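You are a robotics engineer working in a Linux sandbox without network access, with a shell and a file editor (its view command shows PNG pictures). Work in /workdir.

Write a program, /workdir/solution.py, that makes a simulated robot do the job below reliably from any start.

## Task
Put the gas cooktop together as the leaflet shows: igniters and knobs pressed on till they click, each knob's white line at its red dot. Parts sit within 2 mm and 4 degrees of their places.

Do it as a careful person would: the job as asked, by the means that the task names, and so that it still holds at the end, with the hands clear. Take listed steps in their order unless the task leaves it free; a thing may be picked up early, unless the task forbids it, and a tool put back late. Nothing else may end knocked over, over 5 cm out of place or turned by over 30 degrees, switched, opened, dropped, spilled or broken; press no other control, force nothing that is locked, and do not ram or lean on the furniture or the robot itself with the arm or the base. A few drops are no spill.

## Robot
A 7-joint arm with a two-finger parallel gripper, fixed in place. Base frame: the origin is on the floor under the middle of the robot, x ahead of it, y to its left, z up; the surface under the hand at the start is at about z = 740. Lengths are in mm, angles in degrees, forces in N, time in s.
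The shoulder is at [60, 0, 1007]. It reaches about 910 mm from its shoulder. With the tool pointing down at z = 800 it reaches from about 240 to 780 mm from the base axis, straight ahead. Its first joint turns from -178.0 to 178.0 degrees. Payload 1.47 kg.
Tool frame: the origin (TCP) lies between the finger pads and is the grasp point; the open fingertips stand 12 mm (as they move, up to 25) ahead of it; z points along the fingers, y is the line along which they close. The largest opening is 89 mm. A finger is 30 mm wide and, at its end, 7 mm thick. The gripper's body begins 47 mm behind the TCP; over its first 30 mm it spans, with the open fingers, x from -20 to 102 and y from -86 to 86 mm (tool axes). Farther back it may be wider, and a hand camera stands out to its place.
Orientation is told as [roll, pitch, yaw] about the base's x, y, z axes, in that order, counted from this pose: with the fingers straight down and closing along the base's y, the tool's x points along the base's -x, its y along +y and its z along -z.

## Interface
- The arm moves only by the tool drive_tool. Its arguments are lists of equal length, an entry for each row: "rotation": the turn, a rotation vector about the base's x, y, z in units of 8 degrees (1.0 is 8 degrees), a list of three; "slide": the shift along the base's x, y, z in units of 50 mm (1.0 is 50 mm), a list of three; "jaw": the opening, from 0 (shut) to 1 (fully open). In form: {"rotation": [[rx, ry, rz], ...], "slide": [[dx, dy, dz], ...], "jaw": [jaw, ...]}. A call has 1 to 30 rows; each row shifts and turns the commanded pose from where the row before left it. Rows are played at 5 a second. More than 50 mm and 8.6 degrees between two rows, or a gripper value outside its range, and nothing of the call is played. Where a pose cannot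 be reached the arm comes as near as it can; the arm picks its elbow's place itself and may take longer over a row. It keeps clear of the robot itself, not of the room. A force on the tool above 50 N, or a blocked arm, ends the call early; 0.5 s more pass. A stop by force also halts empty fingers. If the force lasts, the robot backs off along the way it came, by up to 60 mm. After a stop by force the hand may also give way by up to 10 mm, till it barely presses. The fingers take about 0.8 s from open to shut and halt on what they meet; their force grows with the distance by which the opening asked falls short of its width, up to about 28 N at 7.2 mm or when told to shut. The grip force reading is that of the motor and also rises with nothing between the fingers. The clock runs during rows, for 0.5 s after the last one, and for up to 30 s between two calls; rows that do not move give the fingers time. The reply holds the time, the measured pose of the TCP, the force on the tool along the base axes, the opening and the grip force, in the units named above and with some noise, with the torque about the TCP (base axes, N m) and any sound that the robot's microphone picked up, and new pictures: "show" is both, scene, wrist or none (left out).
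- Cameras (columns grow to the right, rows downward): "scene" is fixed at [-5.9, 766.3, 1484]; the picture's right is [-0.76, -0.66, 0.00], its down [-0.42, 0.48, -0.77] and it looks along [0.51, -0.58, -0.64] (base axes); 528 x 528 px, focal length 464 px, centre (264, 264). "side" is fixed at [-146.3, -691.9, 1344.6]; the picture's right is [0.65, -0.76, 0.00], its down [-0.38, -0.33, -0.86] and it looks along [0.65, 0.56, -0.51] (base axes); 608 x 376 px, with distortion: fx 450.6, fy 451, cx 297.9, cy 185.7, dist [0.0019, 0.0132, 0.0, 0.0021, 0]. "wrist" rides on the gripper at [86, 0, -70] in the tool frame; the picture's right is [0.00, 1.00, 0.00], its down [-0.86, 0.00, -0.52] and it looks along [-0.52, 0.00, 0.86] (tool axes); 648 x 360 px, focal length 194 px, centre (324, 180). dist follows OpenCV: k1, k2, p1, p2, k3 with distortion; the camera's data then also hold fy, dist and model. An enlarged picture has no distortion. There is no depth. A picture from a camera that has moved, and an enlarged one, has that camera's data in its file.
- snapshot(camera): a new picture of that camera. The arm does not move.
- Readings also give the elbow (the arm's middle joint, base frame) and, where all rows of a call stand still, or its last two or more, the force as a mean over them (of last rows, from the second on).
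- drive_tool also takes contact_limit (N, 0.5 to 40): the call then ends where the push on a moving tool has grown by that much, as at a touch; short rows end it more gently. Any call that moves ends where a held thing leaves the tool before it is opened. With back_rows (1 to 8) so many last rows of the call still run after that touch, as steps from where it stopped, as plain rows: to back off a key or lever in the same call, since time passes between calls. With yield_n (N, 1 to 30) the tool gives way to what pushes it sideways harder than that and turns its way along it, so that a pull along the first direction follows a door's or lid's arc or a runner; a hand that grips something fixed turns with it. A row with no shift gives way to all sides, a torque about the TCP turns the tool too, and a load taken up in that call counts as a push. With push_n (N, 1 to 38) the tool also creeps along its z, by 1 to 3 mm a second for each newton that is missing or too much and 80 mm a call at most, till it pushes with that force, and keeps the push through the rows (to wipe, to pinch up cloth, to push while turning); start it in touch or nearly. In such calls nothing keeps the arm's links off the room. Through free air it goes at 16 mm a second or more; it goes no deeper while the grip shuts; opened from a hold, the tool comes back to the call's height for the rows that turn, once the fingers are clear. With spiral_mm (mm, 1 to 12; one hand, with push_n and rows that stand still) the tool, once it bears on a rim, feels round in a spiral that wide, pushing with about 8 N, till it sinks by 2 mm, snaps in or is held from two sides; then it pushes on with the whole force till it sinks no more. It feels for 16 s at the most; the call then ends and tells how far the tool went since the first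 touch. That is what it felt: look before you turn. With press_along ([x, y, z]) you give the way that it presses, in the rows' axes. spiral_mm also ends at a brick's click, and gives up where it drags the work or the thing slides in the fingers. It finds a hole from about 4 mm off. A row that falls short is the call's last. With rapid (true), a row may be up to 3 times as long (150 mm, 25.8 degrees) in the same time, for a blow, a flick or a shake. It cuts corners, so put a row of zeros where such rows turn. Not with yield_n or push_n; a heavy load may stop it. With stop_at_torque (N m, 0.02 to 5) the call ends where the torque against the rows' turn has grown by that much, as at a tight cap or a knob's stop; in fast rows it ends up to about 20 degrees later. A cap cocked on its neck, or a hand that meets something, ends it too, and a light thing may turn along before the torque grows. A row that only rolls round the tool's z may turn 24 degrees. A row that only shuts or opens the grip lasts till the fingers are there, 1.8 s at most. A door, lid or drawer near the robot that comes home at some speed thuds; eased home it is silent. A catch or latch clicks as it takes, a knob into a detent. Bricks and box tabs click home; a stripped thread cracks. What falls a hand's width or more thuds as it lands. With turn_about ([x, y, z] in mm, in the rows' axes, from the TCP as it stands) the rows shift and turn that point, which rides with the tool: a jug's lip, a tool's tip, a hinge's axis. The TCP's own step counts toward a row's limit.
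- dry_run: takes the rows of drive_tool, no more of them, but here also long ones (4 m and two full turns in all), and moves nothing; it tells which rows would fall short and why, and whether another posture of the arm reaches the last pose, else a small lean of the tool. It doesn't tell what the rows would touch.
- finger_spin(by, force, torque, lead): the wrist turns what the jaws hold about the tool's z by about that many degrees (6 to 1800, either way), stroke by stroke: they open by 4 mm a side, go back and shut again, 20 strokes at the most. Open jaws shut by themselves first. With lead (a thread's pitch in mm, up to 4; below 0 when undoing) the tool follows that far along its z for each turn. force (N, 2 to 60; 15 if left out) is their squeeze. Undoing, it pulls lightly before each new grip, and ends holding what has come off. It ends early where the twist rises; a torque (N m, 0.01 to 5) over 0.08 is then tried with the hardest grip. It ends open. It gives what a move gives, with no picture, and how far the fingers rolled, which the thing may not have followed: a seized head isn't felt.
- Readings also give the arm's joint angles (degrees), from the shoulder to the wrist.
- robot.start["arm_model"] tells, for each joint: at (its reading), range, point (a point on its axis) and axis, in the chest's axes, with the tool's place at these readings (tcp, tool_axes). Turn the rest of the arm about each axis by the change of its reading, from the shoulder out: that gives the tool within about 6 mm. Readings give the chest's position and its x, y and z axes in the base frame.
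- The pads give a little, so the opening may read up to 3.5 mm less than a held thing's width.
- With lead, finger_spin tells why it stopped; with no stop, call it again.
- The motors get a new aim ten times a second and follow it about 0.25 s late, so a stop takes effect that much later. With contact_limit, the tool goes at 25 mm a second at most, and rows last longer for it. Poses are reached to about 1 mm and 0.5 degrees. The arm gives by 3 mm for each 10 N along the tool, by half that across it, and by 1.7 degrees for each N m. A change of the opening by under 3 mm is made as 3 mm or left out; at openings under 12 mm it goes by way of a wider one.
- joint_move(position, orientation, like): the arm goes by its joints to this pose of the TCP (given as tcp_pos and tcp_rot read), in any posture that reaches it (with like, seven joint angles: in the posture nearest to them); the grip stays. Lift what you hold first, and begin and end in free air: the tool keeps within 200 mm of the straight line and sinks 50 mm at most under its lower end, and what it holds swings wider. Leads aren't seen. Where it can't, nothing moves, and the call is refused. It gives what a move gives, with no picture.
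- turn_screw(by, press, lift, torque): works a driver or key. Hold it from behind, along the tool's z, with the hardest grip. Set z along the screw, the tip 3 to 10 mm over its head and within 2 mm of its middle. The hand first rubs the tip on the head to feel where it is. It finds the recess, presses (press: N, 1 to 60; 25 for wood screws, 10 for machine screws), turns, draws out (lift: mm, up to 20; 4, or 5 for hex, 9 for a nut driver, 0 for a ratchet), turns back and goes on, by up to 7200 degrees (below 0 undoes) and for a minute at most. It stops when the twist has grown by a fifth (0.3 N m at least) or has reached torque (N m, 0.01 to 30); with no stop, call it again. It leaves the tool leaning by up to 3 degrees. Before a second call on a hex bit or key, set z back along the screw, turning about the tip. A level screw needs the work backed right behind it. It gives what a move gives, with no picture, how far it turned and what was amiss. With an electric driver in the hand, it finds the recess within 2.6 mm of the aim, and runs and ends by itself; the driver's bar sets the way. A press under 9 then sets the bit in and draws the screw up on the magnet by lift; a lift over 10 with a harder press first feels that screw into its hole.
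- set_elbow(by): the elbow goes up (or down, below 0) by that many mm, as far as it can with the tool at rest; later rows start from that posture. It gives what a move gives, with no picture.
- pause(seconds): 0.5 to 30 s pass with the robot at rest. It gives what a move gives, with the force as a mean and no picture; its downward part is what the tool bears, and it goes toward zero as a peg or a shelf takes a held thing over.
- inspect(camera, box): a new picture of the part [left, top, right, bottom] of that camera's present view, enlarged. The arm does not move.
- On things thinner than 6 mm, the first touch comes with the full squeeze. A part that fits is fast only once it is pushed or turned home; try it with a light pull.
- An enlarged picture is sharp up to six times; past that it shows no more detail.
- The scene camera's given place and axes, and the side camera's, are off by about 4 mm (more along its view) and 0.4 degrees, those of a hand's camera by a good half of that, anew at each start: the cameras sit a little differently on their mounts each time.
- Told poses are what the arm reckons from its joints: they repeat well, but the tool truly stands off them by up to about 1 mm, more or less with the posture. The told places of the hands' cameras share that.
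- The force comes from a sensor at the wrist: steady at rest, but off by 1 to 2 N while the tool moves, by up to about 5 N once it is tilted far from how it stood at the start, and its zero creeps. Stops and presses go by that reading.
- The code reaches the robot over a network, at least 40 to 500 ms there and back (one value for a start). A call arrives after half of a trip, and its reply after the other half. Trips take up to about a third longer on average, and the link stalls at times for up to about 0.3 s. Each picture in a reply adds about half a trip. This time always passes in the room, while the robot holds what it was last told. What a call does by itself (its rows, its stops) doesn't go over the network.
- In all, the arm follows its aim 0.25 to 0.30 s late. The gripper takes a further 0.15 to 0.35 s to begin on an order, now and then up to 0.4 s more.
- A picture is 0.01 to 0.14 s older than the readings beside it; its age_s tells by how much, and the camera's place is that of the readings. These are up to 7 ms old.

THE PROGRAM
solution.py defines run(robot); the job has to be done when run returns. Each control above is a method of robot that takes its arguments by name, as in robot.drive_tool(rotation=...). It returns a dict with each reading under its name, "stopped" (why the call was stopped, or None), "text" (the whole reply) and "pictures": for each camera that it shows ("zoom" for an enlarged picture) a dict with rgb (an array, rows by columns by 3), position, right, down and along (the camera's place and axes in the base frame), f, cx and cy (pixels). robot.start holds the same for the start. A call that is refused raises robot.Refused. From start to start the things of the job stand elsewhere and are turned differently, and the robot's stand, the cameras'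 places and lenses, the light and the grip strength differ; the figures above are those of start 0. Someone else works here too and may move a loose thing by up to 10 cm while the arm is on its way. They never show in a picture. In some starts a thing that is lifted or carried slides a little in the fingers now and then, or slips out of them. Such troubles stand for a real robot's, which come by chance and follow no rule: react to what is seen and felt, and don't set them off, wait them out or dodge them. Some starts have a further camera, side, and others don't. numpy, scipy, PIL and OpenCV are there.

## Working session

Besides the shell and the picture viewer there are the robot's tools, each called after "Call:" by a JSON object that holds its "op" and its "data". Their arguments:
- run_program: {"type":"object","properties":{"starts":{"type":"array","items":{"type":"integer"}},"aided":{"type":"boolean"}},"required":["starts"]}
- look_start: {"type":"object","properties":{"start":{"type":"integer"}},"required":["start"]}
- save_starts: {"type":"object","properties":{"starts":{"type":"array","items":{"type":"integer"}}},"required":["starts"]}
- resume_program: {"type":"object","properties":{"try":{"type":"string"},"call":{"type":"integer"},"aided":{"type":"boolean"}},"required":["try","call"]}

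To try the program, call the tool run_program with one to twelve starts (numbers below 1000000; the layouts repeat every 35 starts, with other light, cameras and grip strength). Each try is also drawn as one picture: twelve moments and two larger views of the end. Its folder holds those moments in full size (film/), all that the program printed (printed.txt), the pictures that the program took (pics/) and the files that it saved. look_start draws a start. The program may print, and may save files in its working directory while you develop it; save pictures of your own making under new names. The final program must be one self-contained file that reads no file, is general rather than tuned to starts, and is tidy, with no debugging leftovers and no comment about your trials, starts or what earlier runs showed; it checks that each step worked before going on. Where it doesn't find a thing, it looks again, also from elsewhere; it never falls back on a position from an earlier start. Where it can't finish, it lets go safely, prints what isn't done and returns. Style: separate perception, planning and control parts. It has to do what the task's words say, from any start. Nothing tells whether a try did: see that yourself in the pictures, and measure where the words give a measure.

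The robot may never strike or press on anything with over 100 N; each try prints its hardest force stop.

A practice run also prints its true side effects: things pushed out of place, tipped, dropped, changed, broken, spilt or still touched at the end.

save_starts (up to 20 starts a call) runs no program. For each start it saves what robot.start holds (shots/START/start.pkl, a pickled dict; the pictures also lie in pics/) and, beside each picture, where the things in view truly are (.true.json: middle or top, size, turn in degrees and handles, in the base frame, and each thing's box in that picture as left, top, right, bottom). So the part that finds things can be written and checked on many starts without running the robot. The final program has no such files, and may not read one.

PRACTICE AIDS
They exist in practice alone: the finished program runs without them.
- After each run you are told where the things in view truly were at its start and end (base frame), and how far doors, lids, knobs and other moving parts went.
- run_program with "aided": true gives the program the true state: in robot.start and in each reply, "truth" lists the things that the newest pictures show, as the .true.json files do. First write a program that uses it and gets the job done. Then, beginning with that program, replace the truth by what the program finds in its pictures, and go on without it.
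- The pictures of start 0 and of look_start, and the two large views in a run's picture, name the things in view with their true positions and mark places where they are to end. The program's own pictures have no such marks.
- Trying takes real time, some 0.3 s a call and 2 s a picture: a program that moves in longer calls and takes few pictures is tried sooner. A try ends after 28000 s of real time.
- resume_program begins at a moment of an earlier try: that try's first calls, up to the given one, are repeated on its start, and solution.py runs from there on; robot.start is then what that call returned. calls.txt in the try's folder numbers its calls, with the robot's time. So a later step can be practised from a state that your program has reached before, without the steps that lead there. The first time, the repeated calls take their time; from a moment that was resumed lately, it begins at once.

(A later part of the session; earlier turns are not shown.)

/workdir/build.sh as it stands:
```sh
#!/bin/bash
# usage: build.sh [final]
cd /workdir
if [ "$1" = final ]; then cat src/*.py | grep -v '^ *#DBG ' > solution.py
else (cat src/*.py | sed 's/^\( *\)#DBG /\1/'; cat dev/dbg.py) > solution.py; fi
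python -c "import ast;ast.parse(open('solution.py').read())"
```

```bash
cd /workdir; cat src/46_parts.py src/50_kinematics.py src/52_planning.py
```

```text
@dataclass(eq=False)
class Thing:
    kind: Kind
    frame: np.ndarray
    match: float = 1.0

    @property
    def body(self):
        return self.kind.shape, self.frame

    @property
    def middle(self):
        return apply(self.frame, self.kind.shape.middle)

    @property
    def evidence(self):
        """The length of its edges that was confirmed, less that which was not."""
        shape = self.kind.shape
        return len(shape.edges(shape.middle + [100, 50, 400])[0]) * shape.step * (self.match - 0.45)

    @property
    def believable(self):
        if self.kind is IGNITER:
            return self.match > (0.66 if is_lying(self.frame) else 0.5)
        return self.match > (0.52 if self.kind is HOLDER else 0.62)

    def overlaps(self, other):
        if np.linalg.norm(self.middle - other.middle) > self.kind.shape.radius + other.kind.shape.radius:
            return False
        small, large = sorted((self, other), key=lambda thing: thing.kind.shape.radius)
        if large.kind is HOLDER and small.kind is IGNITER and not is_lying(small.frame):
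            return False
        if large.kind.rings and abs(small.middle[2] - large.middle[2]) < 15:
            if flat_distance(small.middle, large.middle) < large.kind.rings[0][0]:
                return True
        skin = apply(inverse(large.frame) @ small.frame, small.kind.shape.skin)
        return (large.kind.shape.distance(skin, 2.0) < -0.5).mean() > 0.12


def lying(middle, plug_heading):
    """The frame of an igniter that lies with the middle of its ceramic at a point."""
    return upright(middle, plug_heading) @ pose((0, 0, 0), turn([0, -90, 0])) @ pose((0, 0, -CERAMIC_MIDDLE))


def is_lying(frame):
    return 60 < lean_of(frame) < 120


def colour_fit(views, kind, frame):
    """1 where a thing shows its colour, 0 where it shows another, and in between where glare hides it."""
    colours = np.concatenate([view.colours(apply(frame, kind.face)) for view in views])
    if len(colours) < len(kind.face) / 4:
        return 0.0
    red, green, blue = np.median(colours, 0) + 0.02
    light, green, blue = max(red, green, blue), green / red, blue / red
    if light > 0.8 and blue > 0.5:
        return {"white": 1.0, "wood": 1.0, "metal": 0.95, "brass": 0.9, "dark": 0.9}.get(kind.colour, 0.0)
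    return float({"black": light < 0.5 and blue > 0.62,
                  "dark": light < 0.8 and blue > 0.62,
                  "metal": light > 0.2 and blue > 0.56 and green < 1.2,
                  "white": light > 0.25 and blue > 0.5 and green < 1.2,
                  "brass": blue < 0.52 and green > 0.56,
                  "wood": blue < 0.85 and 0.68 < green < 1,
                  "red": green < 0.58}[kind.colour])


def share_seen(view, shape, frame, in_front=()):
    edges = shape.edges(apply(inverse(frame), view.eye))[0]
    return len(view.outline(shape, frame, in_front)[0]) / max(1, len(edges))


def turned_to_mark(views, kind, frame):
    """The frame turned about its z to where the part's mark stands out most."""
    frames = [frame @ upright((0, 0, 0), yaw) for yaw in np.arange(0, 360, 3.0)]
    contrast = np.zeros(len(frames))
    for view in views:
        pixels = [view.project(np.array([apply(f, points) for f in frames])) for points in kind.mark]
        on, left, right = (sample(view.soft, p).mean(1) for p in pixels)
        contrast += ((on - left) * (on - right)).sum(1) * view.shows(np.concatenate(pixels, 1)).all(1)
    return frames[contrast.argmax()]


def best_turned(plan, score_at, yaws, least, apart, count):
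    """The places and yaws at which a pattern scores best."""
    scores = np.array([score_at(turn(yaw * UP)) for yaw in yaws])
    return [(plan.places[cell], yaws[scores[(slice(None), *cell)].argmax()])
            for cell in plan.peaks(scores.max(0), least, apart, count)]


def round_guesses(plan, view, kind, floor):
    scores = np.mean([plan.rings(view, radius, floor + height) for radius, height in kind.rings], 0)
    return [pose([*plan.places[cell], floor]) for cell in plan.peaks(scores, 0.3, 8, kind.count + 5)]


def support_guesses(plan, view, kind, floor):
    image, shown = plan.lay(view, view.soft.max(2), floor + 26)
    around = cv2.morphologyEx(image, cv2.MORPH_CLOSE, np.ones((2 * round(8 / plan.step) + 1,) * 2))
    bars = shown * np.clip(4 * (1 - image / (around + 1e-3)), 0, 1)
    found = best_turned(plan, lambda rotation: correlate(bars, plan.kernel(SQUARE @ rotation.T, 1.0).real),
                        np.arange(0, 90, 2.5), 0.4, 30, 3)
    return [upright([*place, floor], yaw) for place, yaw in found]


def holder_guesses(plan, view, kind, floor):
    grain = plan.grain(view, floor + 18.5)
    points, tangents = kind.shape.edges(1000 * UP)
    found = best_turned(plan, lambda rotation: plan.match(grain, points @ rotation.T, tangents @ rotation.T),
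                        np.arange(0, 180, 4.0), 0.35, 20, 3)
    return [upright([*place, floor], yaw) for place, yaw in found]


def igniter_guesses(plan, view, kind, floor):
    white, shown = plan.lay(view, view.soft.min(2), floor + 5)
    shown = ndimage.binary_erosion(shown, iterations=round(6 / plan.step))
    bands = [grid(7, plan.step, (1, 0, 0), (0, 0.3, 0)) + [0, y, 0] for y in (0, -8, 8)]

    def contrast(rotation):
        on, left, right = (correlate(white, plan.kernel(band @ rotation.T, 1.0).real) for band in bands)
        return (on - np.maximum(left, right)) * shown

    found = best_turned(plan, contrast, np.arange(0, 180, 15.0), 0.03, 8, 8)
    return [lying([*place, floor + 4.5], yaw) for place, yaw in found]


def guesses(view, kind, floor, allowed):
    """Rough frames at which a kind of thing may rest on a level floor."""
    pixel = float(view.pixel_size(view.on_plane(view.size / 2, floor)))
    plan = Plan([view], floor, max(pixel, 1.5 if kind in (SUPPORT, HOLDER) else 0.8), allowed)
    guess = {SUPPORT: support_guesses, HOLDER: holder_guesses, IGNITER: igniter_guesses}.get(kind, round_guesses)
    return guess(plan, view, kind, floor)


def fit_lying_igniter(views, frame, in_front=()):
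    middle, plug_heading = apply(frame, (0, 0, CERAMIC_MIDDLE)), heading(-frame[:3, 2])
    tries = [best_shift(views, IGNITER.shape, lying(middle, plug_heading + flip + twist), grid(3.5, 0.5), in_front)
             for flip in (0, 180) for twist in (0, -7, 7, -14, 14)]
    tries.sort(key=lambda f: -edge_match(views, IGNITER.shape, f, in_front))
    fits = [fit(views, IGNITER.shape, f, SLIDE_TURN, (0.8, 0.5, 0.4), in_front, pivot=(0, 0, CERAMIC_MIDDLE))
            for f in tries[:3]]
    return max(fits, key=lambda f: edge_match(views, IGNITER.shape, f, in_front))


def fit_resting(views, kind, frame, in_front=()):
    """A thing drawn onto the pictures from a rough frame, sliding and turning only as a thing at rest can."""
    if kind is IGNITER and is_lying(frame):
        frame = fit_lying_igniter(views, frame, in_front)
    else:
        if kind.mark:
            frame = turned_to_mark(views, kind, frame)
        frame = best_shift(views, kind.shape, frame, grid(3, 0.6), in_front)
        if kind.mark:
            frame = turned_to_mark(views, kind, frame)
        frame = fit(views, kind.shape, frame, SLIDE_TURN if kind.period else SLIDE, (2, 1.2, 0.8, 0.5), in_front)
    return Thing(kind, frame, edge_match(views, kind.shape, frame, in_front) * colour_fit(views, kind, frame))


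def fit_held(views, kind, frame, tool, hand):
    """A held part drawn onto the pictures: it may have slid along the pads and tipped between them."""
    shape, in_front = kind.shape, [(hand, tool)]
    across = tool[:3, 1]
    axes = np.c_[unit(np.cross(across, frame[:3, 2])), across, frame[:3, 2]]
    spin = (5,) if kind.period else ()

    def refined(start, free):
        found = fit(views, shape, start, free, (1.2, 0.8, 0.5, 0.4), in_front, axes, shape.middle)
        return Thing(kind, found, edge_match(views, shape, found, in_front))

    steady = refined(best_shift(views, shape, frame, ticks(-3, 3, 0.3)[:, None] * axes[:, 0], in_front), (0, 1) + spin)
    lifted = refined(steady.frame, (0, 1, 2) + spin)
    shifts = grid(9, 0.75, axes[:, 0], axes[:, 2])
    tipped = [moved(frame, np.r_[0, 0, 0, angle * across], shape.middle) for angle in (0, -4, 4, -8, 8, -13, 13, -19, 19)]
    starts = sorted((best_shift(views, shape, start, shifts, in_front) for start in tipped),
                    key=lambda start: -edge_match(views, shape, start, in_front))
    slid = max((refined(start, (0, 1, 2, 4) + spin) for start in starts[:3]), key=lambda thing: thing.match)
    #DBG say('  held', *[f'{t.match:.2f} {np.round(np.kron(np.eye(2),axes.T)@change_between(frame,t.frame),1)}' for t in (steady,lifted,slid)])
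    if slid.match > max(steady.match, lifted.match) + 0.04:
        return slid
    if lifted.match > steady.match + 0.03:
        return lifted
    return Thing(kind, moved(steady.frame, change_between(steady.frame, lifted.frame) / 2), steady.match)


class World:
    """What stands where: the cooktop, the parts that are fitted to it, and the loose things."""

    def __init__(self, cooktop):
        self.cooktop, self.bench = cooktop, cooktop[2, 3] - COOKTOP_HEIGHT
        self.leaflet = cooktop
        self.fitted, self.loose = [], []

    def move_cooktop(self, frame):
        for thing in self.fitted:
            thing.frame = frame @ inverse(self.cooktop) @ thing.frame
        self.cooktop = frame

    def bodies(self, without=None):
        fixed = [(PLATE, self.cooktop), (FITTINGS, self.cooktop), (LEAFLET, self.leaflet)]
        return fixed + [thing.body for thing in self.fitted + self.loose if thing is not without]

    def over_plate(self, points, border=0.0):
        local = np.abs(apply(inverse(self.cooktop), points))
        return (local[..., 0] < 145 + border) & (local[..., 1] < 250 + border)

    def bench_in_sight(self, view, points):
        """Where neither the cooktop nor the leaflet comes between the camera and the bench."""
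        local = apply(inverse(self.leaflet), points)
        at_plate_height = view.on_plane(view.project(points + 8 * UP), self.cooktop[2, 3])
        behind_leaflet = (local[..., 0] > 140) & (np.abs(local[..., 1]) < 235)
        return ~(self.over_plate(points) | self.over_plate(at_plate_height, -5) | behind_leaflet)

    def missing(self, kind):
        return kind.count - sum(thing.kind is kind for thing in self.fitted)

    def sightings(self, view, kind, floor, allowed):
        plate = [(PLATE, self.cooktop)]
        frames = [frame for frame in guesses(view, kind, floor, allowed) if colour_fit([view], kind, frame)]
        things = [fit_resting([view], kind, frame, plate) for frame in frames]
        seen = [share_seen(view, *thing.body, plate) for thing in things]
        return [Thing(kind, thing.frame, thing.match * min(1, share + 0.2))
                for thing, share in zip(things, seen) if thing.believable and share > 0.4]

    def standing_igniters(self, view, holder):
        things = [Thing(IGNITER, holder.frame @ pose(hole - 7 * UP)) for hole in HOLES]
        found = [fit_resting([view], IGNITER, thing.frame, [holder.body]) for thing in things
                 if share_seen(view, *thing.body) > 0.8]
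        return [thing for thing in found if thing.believable]

    def update(self, views):
        """Bring the loose things in line with what the pictures show."""
        plate = [(PLATE, self.cooktop)]
        found = [thing for thing in self.loose if all(share_seen(view, *thing.body, plate) < 0.9 for view in views)]
        for view in views:
            for kind in filter(self.missing, KINDS):
                found += self.sightings(view, kind, self.bench, functools.partial(self.bench_in_sight, view))
        holders = sorted((thing for thing in found if thing.kind is HOLDER), key=lambda thing: -thing.match)
        if not holders:
            holders = [thing for thing in self.loose if thing.kind is HOLDER]
        found = [thing for thing in found if thing.kind is not HOLDER] + holders[:1]
        if holders and self.missing(IGNITER):
            found += [thing for view in views for thing in self.standing_igniters(view, holders[0])]
        self.loose = []
        for thing in sorted(found, key=lambda thing: -thing.evidence):
            if not any(thing.overlaps(other) for other in self.loose):
                self.loose.append(thing)


# ----------------------------------------------------------------------------
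# Planning
# ----------------------------------------------------------------------------

class Kinematics:
    """The arm's joints for a pose of the tool, with the elbow straight above the line to the wrist."""

    FREE = [0, 1, 3, 4, 5, 6]

    def __init__(self, start):
        model = start["arm_model"]
        chest = pose(start["chest position"], np.array(start["chest axes"]).T)
        self.at, self.range = np.array(model["at"]), np.array(model["range"])
        self.points = apply(chest, model["point"])
        self.axes = unit(np.array(model["axis"]) @ chest[:3, :3].T)
        self.tool = chest @ pose(model["tcp"], np.array(model["tool_axes"]).T)
        self.shoulder = self.points[1]

    def azimuth(self, point):
        return heading(point - self.shoulder)

    def roll(self, tool):
        """How far the camera is turned from facing away from the shoulder."""
        return wrap(heading(tool[:3, 1]) + 90 - self.azimuth(tool[:3, 3]))

    def forward(self, joints):
        frame, points, axes = np.eye(4), [], []
        for point, axis, angle in zip(self.points, self.axes, joints - self.at):
            points.append(apply(frame, point))
            axes.append(frame[:3, :3] @ axis)
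            rotation = turn(axis * angle)
            frame = frame @ pose(point - rotation @ point, rotation)
        return frame @ self.tool, np.array(points), np.array(axes)

    def joints(self, tool):
        """The joint angles for a pose, or None where it is out of reach."""
        joints = np.array([self.azimuth(tool[:3, 3]), 15, 0, 110, 0, 60, -self.roll(tool)])
        for _ in range(40):
            reached, points, axes = self.forward(joints)
            miss = np.r_[tool[:3, 3] - reached[:3, 3], 200 * cv2.Rodrigues(tool[:3, :3] @ reached[:3, :3].T)[0].ravel()]
            if np.linalg.norm(miss) < 0.5:
                return joints
            rates = np.r_[np.cross(axes, reached[:3, 3] - points).T, 200 * axes.T][:, self.FREE]
            step = np.degrees(np.linalg.solve(rates.T @ rates + 25 * np.eye(6), rates.T @ miss))
            joints[self.FREE] += step * min(1, 20 / np.abs(step).max())
        return None

    def strain(self, tool):
        """Zero for an easy pose; it grows towards a straight elbow or wrist and towards the joints' ends."""
        joints = self.joints(tool)
        if joints is None:
            return np.inf
        elbow, twist, bend, roll = joints[3], abs(joints[4]), joints[5], abs(joints[6])
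        if elbow < 32 or elbow > 172 or bend < 12 or roll > 166:
            return np.inf
        return sum(max(0, over) ** 2 for over in ((55 - elbow) / 15, (twist - 60) / 30, (28 - bend) / 10, (roll - 90) / 40))


def clearance(tool, opening, bodies):
    """The least distance between the hand and the bodies. The top of the plate is a floor, not an obstacle."""
    skin = apply(tool, hand_shape(round(opening)).skin)
    least = 10.0
    for shape, frame in bodies:
        points = apply(inverse(frame), skin)
        near = np.linalg.norm(points - shape.middle, axis=1) < shape.radius + least
        if shape is PLATE:
            near &= points[:, 2] < -0.3
        if near.any():
            least = min(least, shape.distance(points[near], least).min())
    return least


@dataclass
class Grip:
    """A way to hold a part."""

    tool: np.ndarray        # the tool's pose in the part's frame
    width: float
    cost: float = 0.0


@dataclass
class Handling:
    """A grip, and where the part is taken and put with it."""

    grip: Grip
    opening: float
    start: np.ndarray
    goal: np.ndarray
    cost: float

    @property
    def tool(self):
        return self.start @ self.grip.tool


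def fingertips_at(point, rotation, width):
    return pose(point - fingertip(width) * rotation[:, 2], rotation)


def upright_grips(kind):
    """The grips on a part that stands as it is fitted."""
    if kind is SUPPORT:
        return [Grip(fingertips_at(np.array([0.15 * lean - 46, 0, kind.grip_level - 0.1 * lean]), hand_down(0, lean), 6),
                     6, (lean / 25) ** 2) for lean in (0, 10, 18, 25, 32, 40)]

    def grips(sides, width, level, lowest, cost):
        for side, lean, offset in itertools.product(sides, (0, 10, 20), (0, -4, 4, -8, 8)):
            height = max(level, lowest + PAD_HALF_WIDTH * math.sin(math.radians(lean)))
            yield Grip(fingertips_at(offset * towards(side) + height * UP, hand_down(side, lean), width), width,
                       cost + (lean / 9) ** 2 + (offset / 5) ** 2)

    every_side = np.arange(0, 360, 10)
    if kind is KNOB:
        return [*grips((0, 180), kind.width, kind.grip_level, 15, 0), *grips(every_side, 38, 3, 1.5, 3)]
    lowest = 5.5 if kind in BASES.values() else 9 if kind is IGNITER else 1.2
    return list(grips(every_side if kind.period else [0], kind.width, kind.grip_level, lowest, 0))


def lying_grips():
    """The grips from above on a lying igniter: by its sides, or else by its ends."""
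    back = inverse(lying(4.5 * UP, 0))
    by_sides = [Grip(back @ fingertips_at(along * towards(side), hand_down(side), 9), 9, (along / 7) ** 2)
                for side in (0, 180) for along in (0, -5, 5, -10, 10, -14, 14)]
    by_ends = [Grip(back @ fingertips_at(along * towards(side) + [1.35, 0, 0], hand_down(side), 29.3), 29.3,
                    4 + (along / 7) ** 2) for side in (90, 270) for along in (0, -5, 5, -9, 9, -12, 12)]
    return by_sides + by_ends


def raising_grip():
    """The slanted grip on a lying igniter, with a corner of the pads, that lets a quarter turn stand it up."""
    rotation = hand_down(0, 60)
    corner = np.array([-3.0, 0, 0])
    return Grip(inverse(lying(4.5 * UP, 0)) @ fingertips_at(corner + PAD_HALF_WIDTH * rotation[:, 0], rotation, 9), 9)


def alike_frames(kind, frame):
    """All the frames in which an upright part is the same as in this one."""
    return [frame @ upright((0, 0, 0), yaw) for yaw in np.arange(0, 360, kind.period or 10)]


def best_stand(kinematics, grip, frames, bodies, gaps):
    """The best of the part's frames for a grip, as (cost, opening, frame); `gaps` are per finger."""
    best = np.inf, None, None
    for frame in sorted(frames, key=lambda f: abs(kinematics.roll(f @ grip.tool))):
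        tool = frame @ grip.tool
        roll_cost = (kinematics.roll(tool) / 150) ** 2
        if roll_cost >= best[0]:
            break
        room, opening = max((min(gap, clearance(tool, grip.width + 2 * gap, bodies)), grip.width + 2 * gap)
                            for gap in gaps)
        cost = roll_cost + (3 / room - 3 / max(gaps)) * 4 if room > 0.9 else np.inf
        if cost < best[0]:
            cost += max(kinematics.strain(tool), kinematics.strain(shifted(tool, 70 * UP)))
        if cost < best[0]:
            best = cost, opening, frame
    return best


def plan_handling(kinematics, grips, starts, goals, bodies):
    """The easiest way to take a part in one of its `starts` and put it in one of the `goals`, or None."""
    best, least = None, np.inf
    for grip in sorted(grips, key=lambda g: g.cost):
        if grip.cost >= least:
            break
        put_cost, _, goal = best_stand(kinematics, grip, goals, bodies, (3,))
        if grip.cost + put_cost >= least:
            continue
        take_cost, opening, start = best_stand(kinematics, grip, starts, bodies, (6, 4, 2.5, 1.6))
        if grip.cost + put_cost + take_cost < least:
            least = grip.cost + put_cost + take_cost
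            best = Handling(grip, opening, start, goal, least)
    return best


class Skyline:
    """How high the things are, seen from above and widened by a margin."""

    CELL, REACH, MARGIN = 5.0, 1200.0, 12.0

    def __init__(self, bodies, floor):
        size = round(2 * self.REACH / self.CELL)
        self.heights = np.full((size, size), floor)
        points = np.concatenate([apply(frame, shape.skin) for shape, frame in bodies])
        np.maximum.at(self.heights, self.cells(points), points[:, 2])
        self.heights = ndimage.grey_dilation(self.heights, size=7)

    def cells(self, points):
        return tuple(np.clip((points[:, :2] + self.REACH) / self.CELL, 0, len(self.heights) - 1).astype(int).T)

    def lift(self, points):
        """How far points must rise to be clear of everything."""
        return float((self.heights[self.cells(points)] + self.MARGIN - points[:, 2]).max())


def paced(poses, step):
    """A line of poses cut into rows that start and end gently."""
    changes = [change_between(a, b) for a, b in zip(poses, poses[1:])]
    clock = np.cumsum([0] + [max(np.linalg.norm(c[:3]) / step, np.linalg.norm(c[3:]) / 8, 1e-6) for c in changes])
    if clock[-1] < 0.01:
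        return []
    pace = np.convolve(np.ones(math.ceil(clock[-1])), np.ones(3))
    rows = []
    for moment in clock[-1] * np.cumsum(pace) / pace.sum():
        i = min(np.searchsorted(clock, moment, "right"), len(changes)) - 1
        rows.append(moved(poses[i], changes[i] * (moment - clock[i]) / (clock[i + 1] - clock[i])))
    return rows


def plan_route(kinematics, skyline, start, goal, skin, corners, step):
    """Rows that go up, across and down, no higher than the things on the way make it needful.

    `skin` holds the points of the hand and its load (tool frame); the way may go by one of the `corners`.
    """
    sides = [heading(frame[:3, 1]) + 90 for frame in (start, goal)]
    leans = [hand_down(side).T @ frame[:3, :3] for side, frame in zip(sides, (start, goal))]
    swing = (wrap(kinematics.azimuth(goal[:3, 3]) - kinematics.azimuth(start[:3, 3]))
             + kinematics.roll(goal) - kinematics.roll(start))
    tip = turn_between(*leans)

    def track(via):
        stations = np.array([start[:3, 3], *via, goal[:3, 3]])
        lengths = np.cumsum([0] + [flat_distance(a, b) + 1e-3 for a, b in zip(stations, stations[1:])])
        count = math.ceil(max(lengths[-1] / 12, (abs(swing) + np.linalg.norm(tip)) / 5)) + 1
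        shares = np.linspace(0, 1, count)
        places = np.c_[np.array([np.interp(shares * lengths[-1], lengths, stations[:, i]) for i in (0, 1)]).T,
                       start[2, 3] + shares * (goal[2, 3] - start[2, 3])]
        poses = [pose(place, hand_down(sides[0] + share * swing) @ turn(share * tip) @ leans[0])
                 for place, share in zip(places, shares)]
        needed = places[:, 2] + [max(0.0, skyline.lift(apply(p, skin))) for p in poses]
        needed = ndimage.maximum_filter1d(needed, 5)
        heights = (needed - 8 * np.abs(np.arange(count) - np.arange(count)[:, None])).max(1)
        nearest = min(flat_distance(place, kinematics.shoulder) for place in places)
        cost = lengths[-1] + 4 * heights.max() + 20 * max(0, 230 - nearest)
        return cost, [shifted(p, (height - p[2, 3]) * UP) for p, height in zip(poses, heights)]

    across = min((track(via) for via in [[]] + [[corner] for corner in corners]), key=lambda found: found[0])[1]
    return paced([start, across[0]], step / 2) + paced(across, step) + paced([across[-1], goal], step / 2)
```

```bash
cd /workdir; cat src/60_arm.py src/70_job.py dev/dbg.py dev/p1.py dev/common.py dev/hdr.py dev/load.py dev/data.py
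```

```text
# ----------------------------------------------------------------------------
# Control: the arm, its fingers and its camera
# ----------------------------------------------------------------------------

class Setback(Exception):
    """A step did not go as planned; it may be tried again."""


class Slipped(Setback):
    """The held thing left the fingers."""


class Arm:
    """`tool` is the measured pose of the tool and `aim` the commanded one, around which it settles."""

    ROWS_PER_CALL = 30

    def __init__(self, robot):
        self.robot = robot
        self.kinematics = Kinematics(robot.start)
        self.note(robot.start)
        self.aim, self.jaw = self.tool, self.opening
        self.mount = np.eye(4)
        self.lens = View(robot.start["pictures"]["wrist"])
        self.camera = inverse(self.tool) @ self.lens.told
        self.clicked = False

    def note(self, reply):
        rotation = Rotation.from_euler("xyz", reply["tcp_rot"], degrees=True).as_matrix() @ FINGERS_DOWN
        self.tool = pose(reply["tcp_pos"], rotation)
        self.opening, self.squeeze = reply["gripper_width"], reply["gripper_force"]
        self.force = np.array(reply["contact_force"], float)
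        self.joints = np.array(reply["joint angles"], float)
        self.stopped = reply["stopped"] or ""
        if "click" in reply.get("text", ""):
            self.clicked = True
        #DBG if set(reply)-KEYS: say('    extra',{k:reply[k] for k in set(reply)-KEYS})
        #DBG if self.stopped and 'as was asked' not in self.stopped: say('    STOP',self.stopped)
        if "left the tool" in self.stopped:
            self.aim = self.tool
            raise Slipped("it slipped out of the fingers")

    @property
    def hand(self):
        return hand_shape(round(self.opening))

    def play(self, poses, **options):
        """Drive through poses, one a row. Tells whether all of them were played."""
        for first in range(0, len(poses), self.ROWS_PER_CALL):
            line = [self.aim] + poses[first:first + self.ROWS_PER_CALL]
            rows = np.array([change_between(a, b) for a, b in zip(line, line[1:])])
            self.note(self.robot.drive_tool(slide=(rows[:, :3] / 50).tolist(), rotation=(rows[:, 3:] / 8).tolist(),
                                            jaw=[self.jaw / WIDEST_OPENING] * len(rows), **options))
            if "on the row's line" in self.stopped:
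                way = unit(line[-1][:3, 3] - line[0][:3, 3])
                self.aim = shifted(line[0], way * (way @ (self.tool[:3, 3] - line[0][:3, 3])))
                return False
            self.aim = line[-1]
            miss = change_between(self.tool, self.aim)
            if self.stopped or max(np.linalg.norm(miss[:3]), np.linalg.norm(miss[3:])) > 3 + 0.4 * np.linalg.norm(self.force):
                #DBG say('    SHORT',np.round(miss,1),self.joints,self.force)
                self.aim = self.tool
                return False
        return True

    def follow(self, poses):
        if not self.play(poses):
            raise Setback("the arm did not get where it was sent")

    def glide(self, target, step=12.0):
        self.follow(paced([self.aim, target], step))

    def touch(self, target, limit=3.0, step=0.8):
        """Creep towards a pose. Tells whether something was met on the way."""
        change = change_between(self.aim, target)
        count = max(1, math.ceil(np.linalg.norm(change[:3]) / step))
        return not self.play([moved(self.aim, change * (i + 1) / count) for i in range(count)], contact_limit=limit)

    def rest(self, seconds=0.5):
        self.note(self.robot.pause(seconds=seconds))

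    def set_jaw(self, opening):
        self.jaw = float(np.clip(opening, 0, WIDEST_OPENING))
        self.play([self.aim] * 4)

    def go_by_joints(self, target):
        """Go to a pose in the plain posture; rows let the elbow wander from it."""
        angles = Rotation.from_matrix(target[:3, :3] @ FINGERS_DOWN).as_euler("xyz", degrees=True)
        self.note(self.robot.joint_move(position=target[:3, 3].tolist(), orientation=angles.tolist(),
                                        like=self.kinematics.joints(target).tolist()))
        self.aim = self.tool if self.stopped else target

    def straighten(self):
        plain = self.kinematics.joints(self.aim)
        if plain is not None and np.abs(plain - self.joints).max() > 15:
            #DBG say('    straighten',self.joints)
            self.go_by_joints(self.aim)

    def eye_pose(self, eye, point, camera_side):
        """The tool's pose that has the camera at `eye` with `point` in clear view, above the fingers."""
        ahead = (point - eye) @ towards(camera_side)
        squint = math.degrees(math.acos(self.camera[2, 2]))
        rotation = hand_down(camera_side, math.degrees(math.atan2(ahead, eye[2] - point[2])) + squint - 12)
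        return pose(eye - rotation @ self.camera[:3, 3], rotation)

    def look(self, point=None, zoom=1.0):
        """A picture from the hand's camera, enlarged around a point, with the hand masked out."""
        if zoom <= 1:
            picture = self.robot.snapshot(camera="wrist")["pictures"]["wrist"]
        else:
            self.lens.told = self.tool @ self.camera
            self.lens.remount(self.mount)
            size = np.round(self.lens.size / min(zoom, 6))
            corner = np.clip(np.round(self.lens.project(point) - size / 2), 0, self.lens.size - size)
            box = np.r_[corner, corner + size].astype(int).tolist()
            picture = self.robot.inspect(camera="wrist", box=box)["pictures"]["zoom"]
        view = View(picture, self.mount)
        view.mask(self.hand, self.tool)
        #DBG keep(self,view)
        return view


# ----------------------------------------------------------------------------
# Control: looking around
# ----------------------------------------------------------------------------

def locate_cooktop(arm):
    """Look around from high up until the cooktop shows; gives its frame."""
    kinematics, height = arm.kinematics, BENCH_HEIGHT_GUESS + COOKTOP_HEIGHT
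    ahead, views = kinematics.azimuth(arm.tool[:3, 3]), []
    for turns in ((-35, 0, 35), (70, 105), (-70, -105)):
        for side in ahead + np.array(turns):
            point = kinematics.shoulder * [1, 1, 0] + 500 * towards(side) + height * UP
            target = arm.eye_pose(point - 60 * towards(side) + 480 * UP, point, side)
            if abs(wrap(side)) < 160:
                arm.go_by_joints(target)
                views.append(arm.look(point, 2))
        for rise in (0, -20, 20, -40, 40):
            frame, score = find_cooktop(views[-3:], height + rise)
            if score > 0.7:
                return fit(views[-3:], FITTINGS, frame, (0, 1, 2, 5), (3, 2, 1.5))
    raise Setback("the cooktop is not to be seen")


def measure_cooktop(arm, cooktop):
    """Feel how high the plate is, then find the camera's mount and the cooktop's frame together."""
    spot, yaw = apply(cooktop, np.mean(FREE_SPOTS, 0)), yaw_of(cooktop)
    above = pose(spot + 110 * UP, hand_down(yaw))
    arm.set_jaw(14)
    arm.go_by_joints(shifted(above, 50 * UP))
    arm.glide(shifted(above, (fingertip(14) - 95) * UP), 25)
    if not arm.touch(shifted(arm.aim, -35 * UP)):
        raise Setback("the plate is not where it was seen")
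    arm.rest()
    cooktop = shifted(cooktop, (arm.tool[2, 3] - fingertip(arm.opening) - cooktop[2, 3]) * UP)
    arm.glide(above, 25)
    views = []
    for roll in (-105, -35, 35, 105):
        arm.go_by_joints(pose(above[:3, 3], hand_down(yaw + roll)))
        views.append(arm.look())
    arm.mount, cooktop, miss = calibrate(views, cooktop, arm.camera[2, :3])
    #DBG say('CAL',arm.mount[:3,3],turn_between(np.eye(3),arm.mount[:3,:3]),cooktop[:3,3],yaw_of(cooktop),miss)
    arm.glide(shifted(arm.aim, 80 * UP), 25)
    return cooktop


class Worker:
    """Moves the arm among the things, and keeps the world up to date."""

    def __init__(self, arm, world):
        self.arm, self.world, self.kinematics = arm, world, arm.kinematics
        self.load = None

    def travel(self, target):
        arm, world = self.arm, self.world
        skin = np.concatenate([hand_shape(round(opening)).skin[::2] for opening in (arm.opening, max(arm.jaw, arm.opening))])
        if self.load:
            skin = np.concatenate([skin, apply(self.load.frame, self.load.kind.shape.skin)])
        corners = [apply(world.cooktop, (x, y, 0)) for x in (-100, -20) for y in (-370, -250, 0, 250, 370)]
        arm.follow(plan_route(self.kinematics, Skyline(world.bodies(), world.bench), arm.aim, target, skin, corners,
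                              24 if self.load else 42))

    def survey(self, aside=0.0):
        """Look over the whole bench; `aside` shifts the camera, for a fresh angle."""
        arm, yaw = self.arm, yaw_of(self.world.cooktop)
        bench = upright(self.kinematics.shoulder * [1, 1, 0] + self.world.bench * UP, yaw)
        left = [(720, 420, 520), (540, 450, 470), (370, 400, 380)]
        tiles = left + [(370, 0, 370)] + [(x, -y, eye) for x, y, eye in left[::-1]]
        self.travel(pose(apply(bench, (400, 100, 380)), hand_down(yaw)))
        views = []
        for x, y, eye in tiles:
            point = apply(bench, (x, y, 0))
            arm.go_by_joints(arm.eye_pose(apply(bench, (eye, 0.9 * y + aside, 500)), point, yaw))
            views.append(arm.look(point, 3))
        self.world.update(views)
        #DBG say('SURVEY',[(t.kind.name,round(t.match,2)) for t in self.world.loose])

    def view_from_above(self, point, height, zoom, attempt=0):
        """Look down at a point; each further attempt does so from another side."""
        outward = self.kinematics.azimuth(point)
        eye = point + height * UP + (0.35 * height * towards(outward + 60 + 120 * attempt) if attempt else 0)
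        skyline = Skyline(self.world.bodies(), self.world.bench)
        options = [(self.arm.eye_pose(eye - back * towards(outward), point, outward + roll), abs(roll) / 60 + back / 40)
                   for roll in (0, -45, 45, -90, 90) for back in (0, 50, 100, 150, 200)]
        options = [(shifted(target, max(0, skyline.lift(apply(target, self.arm.hand.skin)) + 30) * UP), cost)
                   for target, cost in options]
        target = min(options, key=lambda option: option[1] + self.kinematics.strain(option[0]))[0]
        self.travel(target)
        self.arm.straighten()
        return self.arm.look(point, zoom)

    def find(self, kind):
        """A loose part of a kind, freshly seen from close by."""
        world = self.world
        for aside in (None, 100, -100):
            if aside is not None:
                self.survey(aside)
            for attempt in range(4):
                known = [thing for thing in world.loose if thing.kind is kind]
                if not known:
                    break
                point = max(known, key=lambda thing: thing.match).middle
                self.arm.jaw = WIDEST_OPENING
                view = self.view_from_above(point, 330 if kind is SUPPORT else 250, 1.8 if kind is SUPPORT else 2, attempt)
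                before = list(world.loose)
                world.update([view])
                seen = [thing for thing in world.loose if thing.kind is kind and thing not in before
                        and share_seen(view, *thing.body, [(PLATE, world.cooktop)]) > 0.8]
                if seen:
                    return max(seen, key=lambda thing: thing.match - flat_distance(thing.middle, point) / 500)
        raise Setback("it is not to be seen")

    def sight_cooktop(self):
        """Correct the cooktop's frame by a picture from where the hand is."""
        arm, world = self.arm, self.world
        view = arm.look()
        in_front = [thing.body for thing in world.fitted]
        if self.load:
            view.mask(self.load.kind.shape, arm.tool @ self.load.frame)
        frame, match, shown = refit_cooktop([view], world.cooktop, in_front)
        #DBG say('  cooktop',round(match,2),shown,np.round(change_between(world.cooktop,frame)[[0,1,2,5]],2))
        if match < 0.45 or shown < 150:
            raise Setback("the cooktop is not where it was")
        world.move_cooktop(frame)

    def zoom_on(self, thing):
        distance = np.linalg.norm(thing.middle - apply(self.arm.tool, self.arm.camera[:3, 3]))
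        return self.arm.look(thing.middle, max(1.01, 0.85 * distance / (thing.kind.shape.radius + 15)))

    def take(self, thing, handling):
        """Grip a loose part as planned."""
        arm, world, kind, grip = self.arm, self.world, thing.kind, handling.grip
        #DBG say(' take',kind.name,np.round(thing.middle,1),f'm {thing.match:.2f} cost {handling.cost:.1f} open {handling.opening} w {grip.width} grip',np.round(grip.tool[:3,3],1),'lean',round(180-lean_of(handling.tool)),'roll',round(self.kinematics.roll(handling.tool)),round(self.kinematics.roll(handling.goal@grip.tool)))
        arm.jaw = max(handling.opening, 14)
        self.travel(shifted(handling.tool, 55 * UP))
        tool = handling.tool
        in_front = [body for body in world.bodies(thing) if body[0] is not LEAFLET]
        view = self.zoom_on(thing)
        if share_seen(view, *thing.body, in_front) > 0.5:
            seen = fit_resting([view], kind, thing.frame, in_front)
            #DBG say('  again',round(seen.match,2),np.round(change_between(thing.frame,seen.frame)[[0,1,5]],1))
            if seen.match < 0.5:
                raise Setback("it has been moved")
            tool = seen.frame @ inverse(thing.frame) @ tool
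            thing.frame = seen.frame
        arm.jaw = handling.opening
        arm.glide(shifted(tool, 32 * UP))
        on_floor = kind is IGNITER and is_lying(thing.frame)
        met = arm.touch(shifted(tool, 5 * UP), 3, 2) or arm.touch(shifted(tool, -3 * on_floor * UP))
        #DBG say('  down',met,np.round(change_between(tool,arm.tool)[:3],1),arm.force)
        if met and arm.tool[2, 3] > tool[2, 3] + 2.5:
            raise Setback("the fingers met something on the way down")
        arm.set_jaw(0)
        #DBG say('  shut',arm.opening,arm.squeeze,arm.force)
        if not -4 < arm.opening - grip.width < 1.5:
            arm.set_jaw(handling.opening)
            raise Setback("the fingers did not close on it")
        in_hand = inverse(arm.tool) @ thing.frame
        middle = apply(in_hand, (0, 0, CERAMIC_MIDDLE) if on_floor else grip.tool[:3, 3] * [0, 0, 1])
        world.loose.remove(thing)
        self.load = Thing(kind, shifted(in_hand, -middle[1] * np.array([0, 1, 0])))

    def sight_load(self):
        """Correct the held part's pose in the hand by a picture."""
        arm, kind = self.arm, self.load.kind
        held = Thing(kind, arm.tool @ self.load.frame)
        view = self.zoom_on(held)
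        view.masked[:] = 0
        seen = fit_held([view], kind, held.frame, arm.tool, arm.hand)
        if seen.match < 0.35:
            raise Setback("the part does not show in the fingers")
        self.load.frame = inverse(arm.tool) @ seen.frame

    def holding_at(self, frame):
        """The tool's pose that has the held part in a frame."""
        if not self.load.kind.period and not is_lying(frame):
            frame = frame @ upright((0, 0, 0), -yaw_of(inverse(self.arm.aim @ self.load.frame) @ frame))
        return frame @ inverse(self.load.frame)

    def let_go(self):
        arm = self.arm
        load, self.load = self.load, None
        thing = Thing(load.kind, arm.tool @ load.frame)
        arm.set_jaw(max(arm.opening + 7, 15))
        arm.glide(shifted(arm.aim, 55 * UP))
        return thing

    def put(self, goal):
        """Set the held part into its place; `goal` is its frame there, in the cooktop's frame."""
        arm, world, kind = self.arm, self.world, self.load.kind
        hover = (kind.entry - kind.seat + 7) * UP
        self.travel(shifted(world.cooktop @ goal @ inverse(self.load.frame), hover))
        self.sight_cooktop()
        self.sight_load()
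        seated = self.holding_at(world.cooktop @ goal)
        arm.glide(shifted(seated, hover), 5)
        arm.clicked = False
        met = arm.touch(shifted(seated, -3 * UP), 5, 1)
        #DBG arm.rest(); say('  put',met,np.round(change_between(seated,arm.tool),1),arm.force,arm.clicked)
        if kind.clicks:
            for k in range(30):
                arm.play([shifted(arm.aim, -0.5 * UP)])
                #DBG say('   push',np.round(change_between(seated,arm.tool),1),round(arm.aim[2,3]-seated[2,3],1),arm.force,arm.clicked)
                if arm.clicked or arm.force[2] > 42:
                    break
            arm.glide(shifted(arm.aim, (arm.tool[2, 3] - arm.aim[2, 3]) * UP), 3)
        thing = self.let_go()
        thing.frame = world.cooktop @ goal
        world.fitted.append(thing)
        view = self.zoom_on(thing)
        seen = fit_resting([view], kind, thing.frame, [t.body for t in world.fitted[:-1]] + [(FITTINGS, world.cooktop)])
        #DBG say('  check',round(seen.match,2),np.round(change_between(thing.frame,seen.frame)[[0,1,5]],1))

    def stage_igniter(self, thing):
        """Lay an igniter on the plate, where there is room for the slanted grip."""
        arm, world = self.arm, self.world
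        goals = [world.cooktop @ lying(FREE_SPOTS[0] + 4.5 * UP, side) for side in (-90, 90)]
        handling = plan_handling(self.kinematics, lying_grips(), [thing.frame], goals, world.bodies(thing))
        if handling is None:
            raise Setback("there is no room to grip it")
        self.take(thing, handling)
        laid = handling.goal @ inverse(self.load.frame)
        self.travel(shifted(laid, 6 * UP))
        arm.touch(shifted(laid, -3 * UP))
        thing = self.let_go()
        thing.frame = handling.goal
        self.sight_cooktop()
        thing = fit_resting([self.zoom_on(thing)], IGNITER, thing.frame)
        #DBG say('  staged',round(thing.match,2),np.round(change_between(handling.goal,thing.frame)[:3],1),round(heading(-thing.frame[:3,2])))
        world.loose.append(thing)
        return thing

    def install(self, kind, at):
        world = self.world
        thing = self.find(kind)
        goals = alike_frames(kind, world.cooktop @ pose(at + kind.seat * UP))
        if is_lying(thing.frame):
            thing = self.stage_igniter(thing)
            grips, starts = [raising_grip()], [thing.frame]
        else:
            grips, starts = upright_grips(kind), alike_frames(kind, thing.frame)
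        handling = plan_handling(self.kinematics, grips, starts, goals, world.bodies(thing))
        if handling is None:
            raise Setback("there is no room to grip it")
        thing.frame = handling.start
        goal = inverse(world.cooktop) @ handling.goal
        self.take(thing, handling)
        self.put(goal)


STEPS = ([(IGNITER, at) for at in SOCKETS.values()]
         + [(parts[size], at) for parts in (BASES, CROWNS, CAPS) for size, at in BURNERS.items()]
         + [(kind, at) for kind in (SEAL, COLLAR, KNOB) for at in STEMS.values()]
         + [(SUPPORT, at) for at in BURNERS.values()])


def run(robot):
    arm = Arm(robot)
    world = World(measure_cooktop(arm, locate_cooktop(arm)))
    worker = Worker(arm, world)
    worker.survey()
    for kind, at in STEPS:
        for attempt in range(3):
            try:
                worker.install(kind, at)
                break
            except Setback as trouble:
                print(kind.name, trouble)
                #DBG say('SETBACK',kind.name,trouble)
                if worker.load:
                    worker.let_go()


import pickle, time
np.set_printoptions(precision=2, suppress=True, linewidth=200)
KEYS = {'stopped','clock','tcp_pos','tcp_rot','contact_force','wrist_torque','gripper_width','gripper_force','joint angles','elbow','chest position','chest axes','text','pictures','arm_model','truth','mean force',"joints allow a turn about the tool's z of"}
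SHOTS = []
CALLS = [0]
def say(*a):
    with open('out.txt', 'a') as f: f.write(f'{CALLS[0]:3d} ' + ' '.join(map(str, a)) + '\n')
def keep(arm, view):
    import sys
    fr = sys._getframe(2); tag = fr.f_code.co_name + '<' + fr.f_back.f_code.co_name
    w = fr.f_locals.get('self'); load = getattr(w, 'load', None); world = getattr(w, 'world', None)
    SHOTS.append(dict(call=CALLS[0], tag=tag, tool=arm.tool.copy(), opening=arm.opening, mount=arm.mount.copy(),
                      load=load and (load.kind.name, load.frame.copy()), cooktop=world and world.cooktop.copy(),
                      fitted=world and [(t.kind.name, t.frame.copy()) for t in world.fitted],
                      loose=world and [(t.kind.name, t.frame.copy(), t.match) for t in world.loose]))
    pickle.dump(SHOTS, open('shots.pkl', 'wb'))
class Counted:
    def __init__(s, r): s.r = r; s.start = r.start; s.Refused = r.Refused
    def __getattr__(s, n):
        f = getattr(s.r, n)
        def g(**k):
            CALLS[0] += 1
            return f(**k)
        return g
_run = run
def run(robot):
    t = time.process_time()
    _run(Counted(robot))
    say('END cpu', round(time.process_time() - t))
from hdr import *
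import time,sys
from multiprocessing import Pool
PL=pickle.load(open('plates.pkl','rb')) if glob.glob('plates.pkl') else {}
def world(i):
    s=start(i); T=truth(i); K=Kinematics(s)
    sup=[np.array(t['centre']) for t in T if t['name']=='pan support']
    yaw=round(K.azimuth(np.mean(sup,0))/45)*45; B=upright([60,0,0],yaw)
    if i not in PL:
        sc=View(s['pictures']['scene']); best=None
        fs=[B@pose([510,y,780]) for y in np.arange(-70,71,2)]
        PL[i]=max(fs,key=lambda f:edge_match([sc],PLATE,f))
    W=World(PL[i])
    for t in T:
        k=[k for k in KINDS if k.name==t['name']][0]; c=np.array(t['centre'],float)
        f=upright([c[0],c[1],740],t['yaw']+90)
        if k is IGNITER: f=pose([c[0],c[1],751.5]) if c[2]>750 else lying([c[0],c[1],744.5],t['yaw'])
        W.loose.append(Thing(k,f))
    return K,W
def work(i):
    K,W=world(i); out=[]; t0=time.time()
    for kind,at in STEPS:
        th=[t for t in W.loose if t.kind is kind][0]
        goals=alike_frames(kind,W.cooktop@pose(at+kind.seat*UP))
        if is_lying(th.frame):
            g=[W.cooktop@lying(FREE_SPOTS[0]+4.5*UP,s) for s in (-90,90)]
            h=plan_handling(K,lying_grips(),[th.frame],g,W.bodies(th))
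            if h is None or h.cost>4: out.append(f'lay:{h and round(h.cost,1)}')
            h=plan_handling(K,[raising_grip()],[g[0] if h is None else h.goal],goals,W.bodies(th))
        else: h=plan_handling(K,upright_grips(kind),alike_frames(kind,th.frame),goals,W.bodies(th))
        if h is None or h.cost>3: out.append(f'{kind.name}:{h and (round(h.cost,1),round(180-lean_of(h.tool)),h.opening-h.grip.width)}')
        W.loose.remove(th); W.fitted.append(Thing(kind,goals[0]))
    return f'{i} {time.time()-t0:.0f}s '+' | '.join(out)
if __name__=='__main__':
    with Pool(2) as p:
        for o in p.imap(work,range(35)): print(o)
import json,glob,pickle
import numpy as np, cv2
from PIL import Image
def start(i): return pickle.load(open(f'/workdir/shots/{i}/start.pkl','rb'))
def truth(i):
    T={}
    for f in glob.glob(f'/workdir/shots/{i}/pics/*.true.json'):
        for t in json.load(open(f))['things']:
            T[(t['name'],tuple(t['centre']))]=t
    return list(T.values())
def loadpic(path):
    p=json.load(open(path.replace('.png','.json')))
    for k in ('position','right','down','along'): p[k]=np.array(p[k])
    p['rgb']=np.array(Image.open(path).convert('RGB'))
    return p
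def proj(p,P):
    d=np.asarray(P,float)-p['position']
    z=d@p['along']
    return np.stack([p['cx']+p['f']*(d@p['right'])/z, p['cy']+p.get('fy',p['f'])*(d@p['down'])/z],-1),z
def ortho(p,x0,x1,y0,y1,z,res):
    xs=np.arange(x1,x0,-res); ys=np.arange(y1,y0,-res)
    X,Y=np.meshgrid(xs,ys,indexing='ij')
    uv,zz=proj(p,np.stack([X,Y,np.full_like(X,z)],-1))
    uv[zz<=0]=-10
    return cv2.remap(p['rgb'],(uv[...,0]-.5).astype('f4'),(uv[...,1]-.5).astype('f4'),cv2.INTER_CUBIC)
def sheet(ims,cols,path):
    h=max(i.shape[0] for i in ims); w=max(i.shape[1] for i in ims)
    rows=(len(ims)+cols-1)//cols
    W=np.zeros((rows*h,cols*w,3),np.uint8)
    for k,i in enumerate(ims):
        if i.ndim==2: i=np.dstack([i]*3)
        W[k//cols*h:k//cols*h+i.shape[0],k%cols*w:k%cols*w+i.shape[1]]=i
    Image.fromarray(W).save(path)
from common import *
from load import load; S=load(); globals().update({k:v for k,v in vars(S).items() if not k.startswith('__')})
np.set_printoptions(precision=2,suppress=True,linewidth=170)
def draw(v,items,k=1,crop=None):
    im=cv2.resize((v.rgb*255).astype('u1'),None,fx=k,fy=k,interpolation=cv2.INTER_CUBIC)
    for it in items:
        _,px,_=v.outline(*it)
        for p in px: 
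            x,y=np.round((p+0.5)*k-0.5).astype(int); im[y,x]=(0,255,0)
    if crop is not None:
        c,w=crop; c=(v.project(c)*k).astype(int); im=np.pad(im,((w,w),(w,w),(0,0))); c=np.clip(c,0,np.array(im.shape[1::-1])-2*w)
        im=im[c[1]:c[1]+2*w,c[0]:c[0]+2*w]
    return im
import glob,sys,types
def load(upto='99'):
    src=''.join(open(f).read() for f in sorted(glob.glob('/workdir/src/*.py')) if f.split('/')[-1][:2]<=upto)
    open('/workdir/dev/_sol.py','w').write(src)
    import importlib
    if '_sol' in sys.modules: return importlib.reload(sys.modules['_sol'])
    return importlib.import_module('_sol')
from hdr import *
import os
def rundata(path):
    LOG,C=pickle.load(open(path+'/log.pkl','rb'))
    fs=[f for f in sorted(glob.glob(path+'/pics/*.png')) if not os.path.basename(f).startswith('000')]
    assert len(fs)==len(LOG),(len(fs),len(LOG))
    out=[]
    for f,(tag,tool,w,mount) in zip(fs,LOG):
        v=View(loadpic(f),mount); v.mask(hand_shape(round(w)),tool); v.tag=tag; v.tool=tool; v.file=f; out.append(v)
    return out,C
def u8(v,m=True): 
    im=(v.rgb*255).astype('u1')
    if m: 
        e=cv2.Canny((v.masked*255).astype('u1'),50,100)>0; im[e]=(255,0,255)
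    return im
```

```bash
cd /workdir; ./build.sh; ls runs | tail -5
```

```text
010_start26
010_start32
010_start5
010_start8
011_start10
```

Call:
{"op": "run_program", "data": {"starts": [0]}}

```text
start 0: the program crashed; ended at 168 s after 60 calls; force stops 0; side effects: none; picture: runs/012_start0/film.png
truly, at the start (base frame, mm): large burner base middle [473.0, 380.0, 749.0], turned -119.0 degrees; large burner crown middle [464.0, 528.0, 749.0], turned -164.0 degrees; large burner cap middle [361.0, 513.0, 747.0], turned -141.0 degrees; pan support middle [701.0, 439.0, 766.0], turned -6.0 degrees; knob seal middle [388.0, -149.0, 744.0], turned 103.0 degrees; knob collar middle [380.0, 6.0, 745.0], turned 168.0 degrees; small burner base middle [483.0, -366.0, 749.0], turned 165.0 degrees; small burner crown middle [596.0, -382.0, 749.0], turned -91.0 degrees; small burner cap middle [382.0, -449.0, 747.0], turned 179.0 degrees; pan support middle [783.0, -391.0, 766.0], turned -47.0 degrees; knob seal middle [392.0, 196.0, 744.0], turned -81.0 degrees; knob collar middle [369.0, -253.0, 745.0], turned 128.0 degrees; igniter middle [331.0, 174.0, 744.0], turned -79.0 degrees; burner knob middle [353.0, 377.0, 753.0], turned 28.0 degrees; igniter middle [396.0, 107.0, 744.0], turned 97.0 degrees; burner knob middle [386.0, 266.0, 753.0], turned 172.0 degrees
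truly, at the end (base frame, mm): large burner base middle [473.0, 380.0, 749.0], turned -119.0 degrees; large burner crown middle [464.0, 528.0, 749.0], turned -164.0 degrees; large burner cap middle [361.0, 513.0, 747.0], turned -141.0 degrees; pan support middle [701.0, 439.0, 766.0], turned -6.0 degrees; knob seal middle [388.0, -149.0, 744.0], turned 103.0 degrees; knob collar middle [380.0, 6.0, 745.0], turned 168.0 degrees; small burner base middle [483.0, -366.0, 749.0], turned 165.0 degrees; small burner crown middle [596.0, -382.0, 749.0], turned -91.0 degrees; small burner cap middle [382.0, -449.0, 747.0], turned 179.0 degrees; pan support middle [783.0, -391.0, 766.0], turned -47.0 degrees; knob seal middle [392.0, 196.0, 744.0], turned -81.0 degrees; knob collar middle [369.0, -253.0, 745.0], turned 128.0 degrees; igniter middle [590.0, 191.0, 783.0], turned -2.0 degrees; burner knob middle [353.0, 377.0, 753.0], turned 28.0 degrees; burner knob middle [386.0, 266.0, 753.0], turned 172.0 degrees; gas cooktop middle [570.0, 42.0, 770.0], turned -90.0 degrees
igniter the arm did not get where it was sent
Traceback (most recent call last):
  File "solution.py", line 1591, in run
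    worker.install(kind, at)
    ~~~~~~~~~~~~~~^^^^^^^^^^
  File "solution.py", line 1574, in install
    self.put(goal)
    ~~~~~~~~^^^^^^
  File "solution.py", line 1518, in put
    self.travel(shifted(world.cooktop @ goal @ inverse(self.load.frame), hover))
    ~~~~~~~~~~~^^^^^^^^^^^^^^^^^^^^^^^^^^^^^^^^^^^^^^^^^^^^^^^^^^^^^^^^^^^^^^^^^
  File "solution.py", line 1386, in travel
    arm.follow(plan_route(self.kinematics, Skyline(world.bodies(), world.bench), arm.aim, target, skin, corners,
    ~~~~~~~~~~^^^^^^^^^^^^^^^^^^^^^^^^^^^^^^^^^^^^^^^^^^^^^^^^^^^^^^^^^^^^^^^^^^^^^^^^^^^^^^^^^^^^^^^^^^^^^^^^^^
  File "solution.py", line 1274, in follow
    raise Setback("the arm did not get where it was sent")
<run_path>.Setback: the arm did not get where it was sent

During handling of the above exception, another exception occurred:

Traceback (most recent call last):
  File "solution.py", line 1627, in run
    _run(Counted(robot))
    ~~~~^^^^^^^^^^^^^^^^
  File "solution.py", line 1597, in run
    worker.let_go()
    ~~~~~~~~~~~~~^^
  File "solution.py", line 1511, in let_go
    arm.glide(shifted(arm.aim, 55 * UP))
    ~~~~~~~~~^^^^^^^^^^^^^^^^^^^^^^^^^^^
  File "solution.py", line 1277, in glide
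    self.follow(paced([self.aim, target], step))
    ~~~~~~~~~~~^^^^^^^^^^^^^^^^^^^^^^^^^^^^^^^^^
  File "solution.py", line 1274, in follow
    raise Setback("the arm did not get where it was sent")
<run_path>.Setback: the arm did not get where it was sent
```

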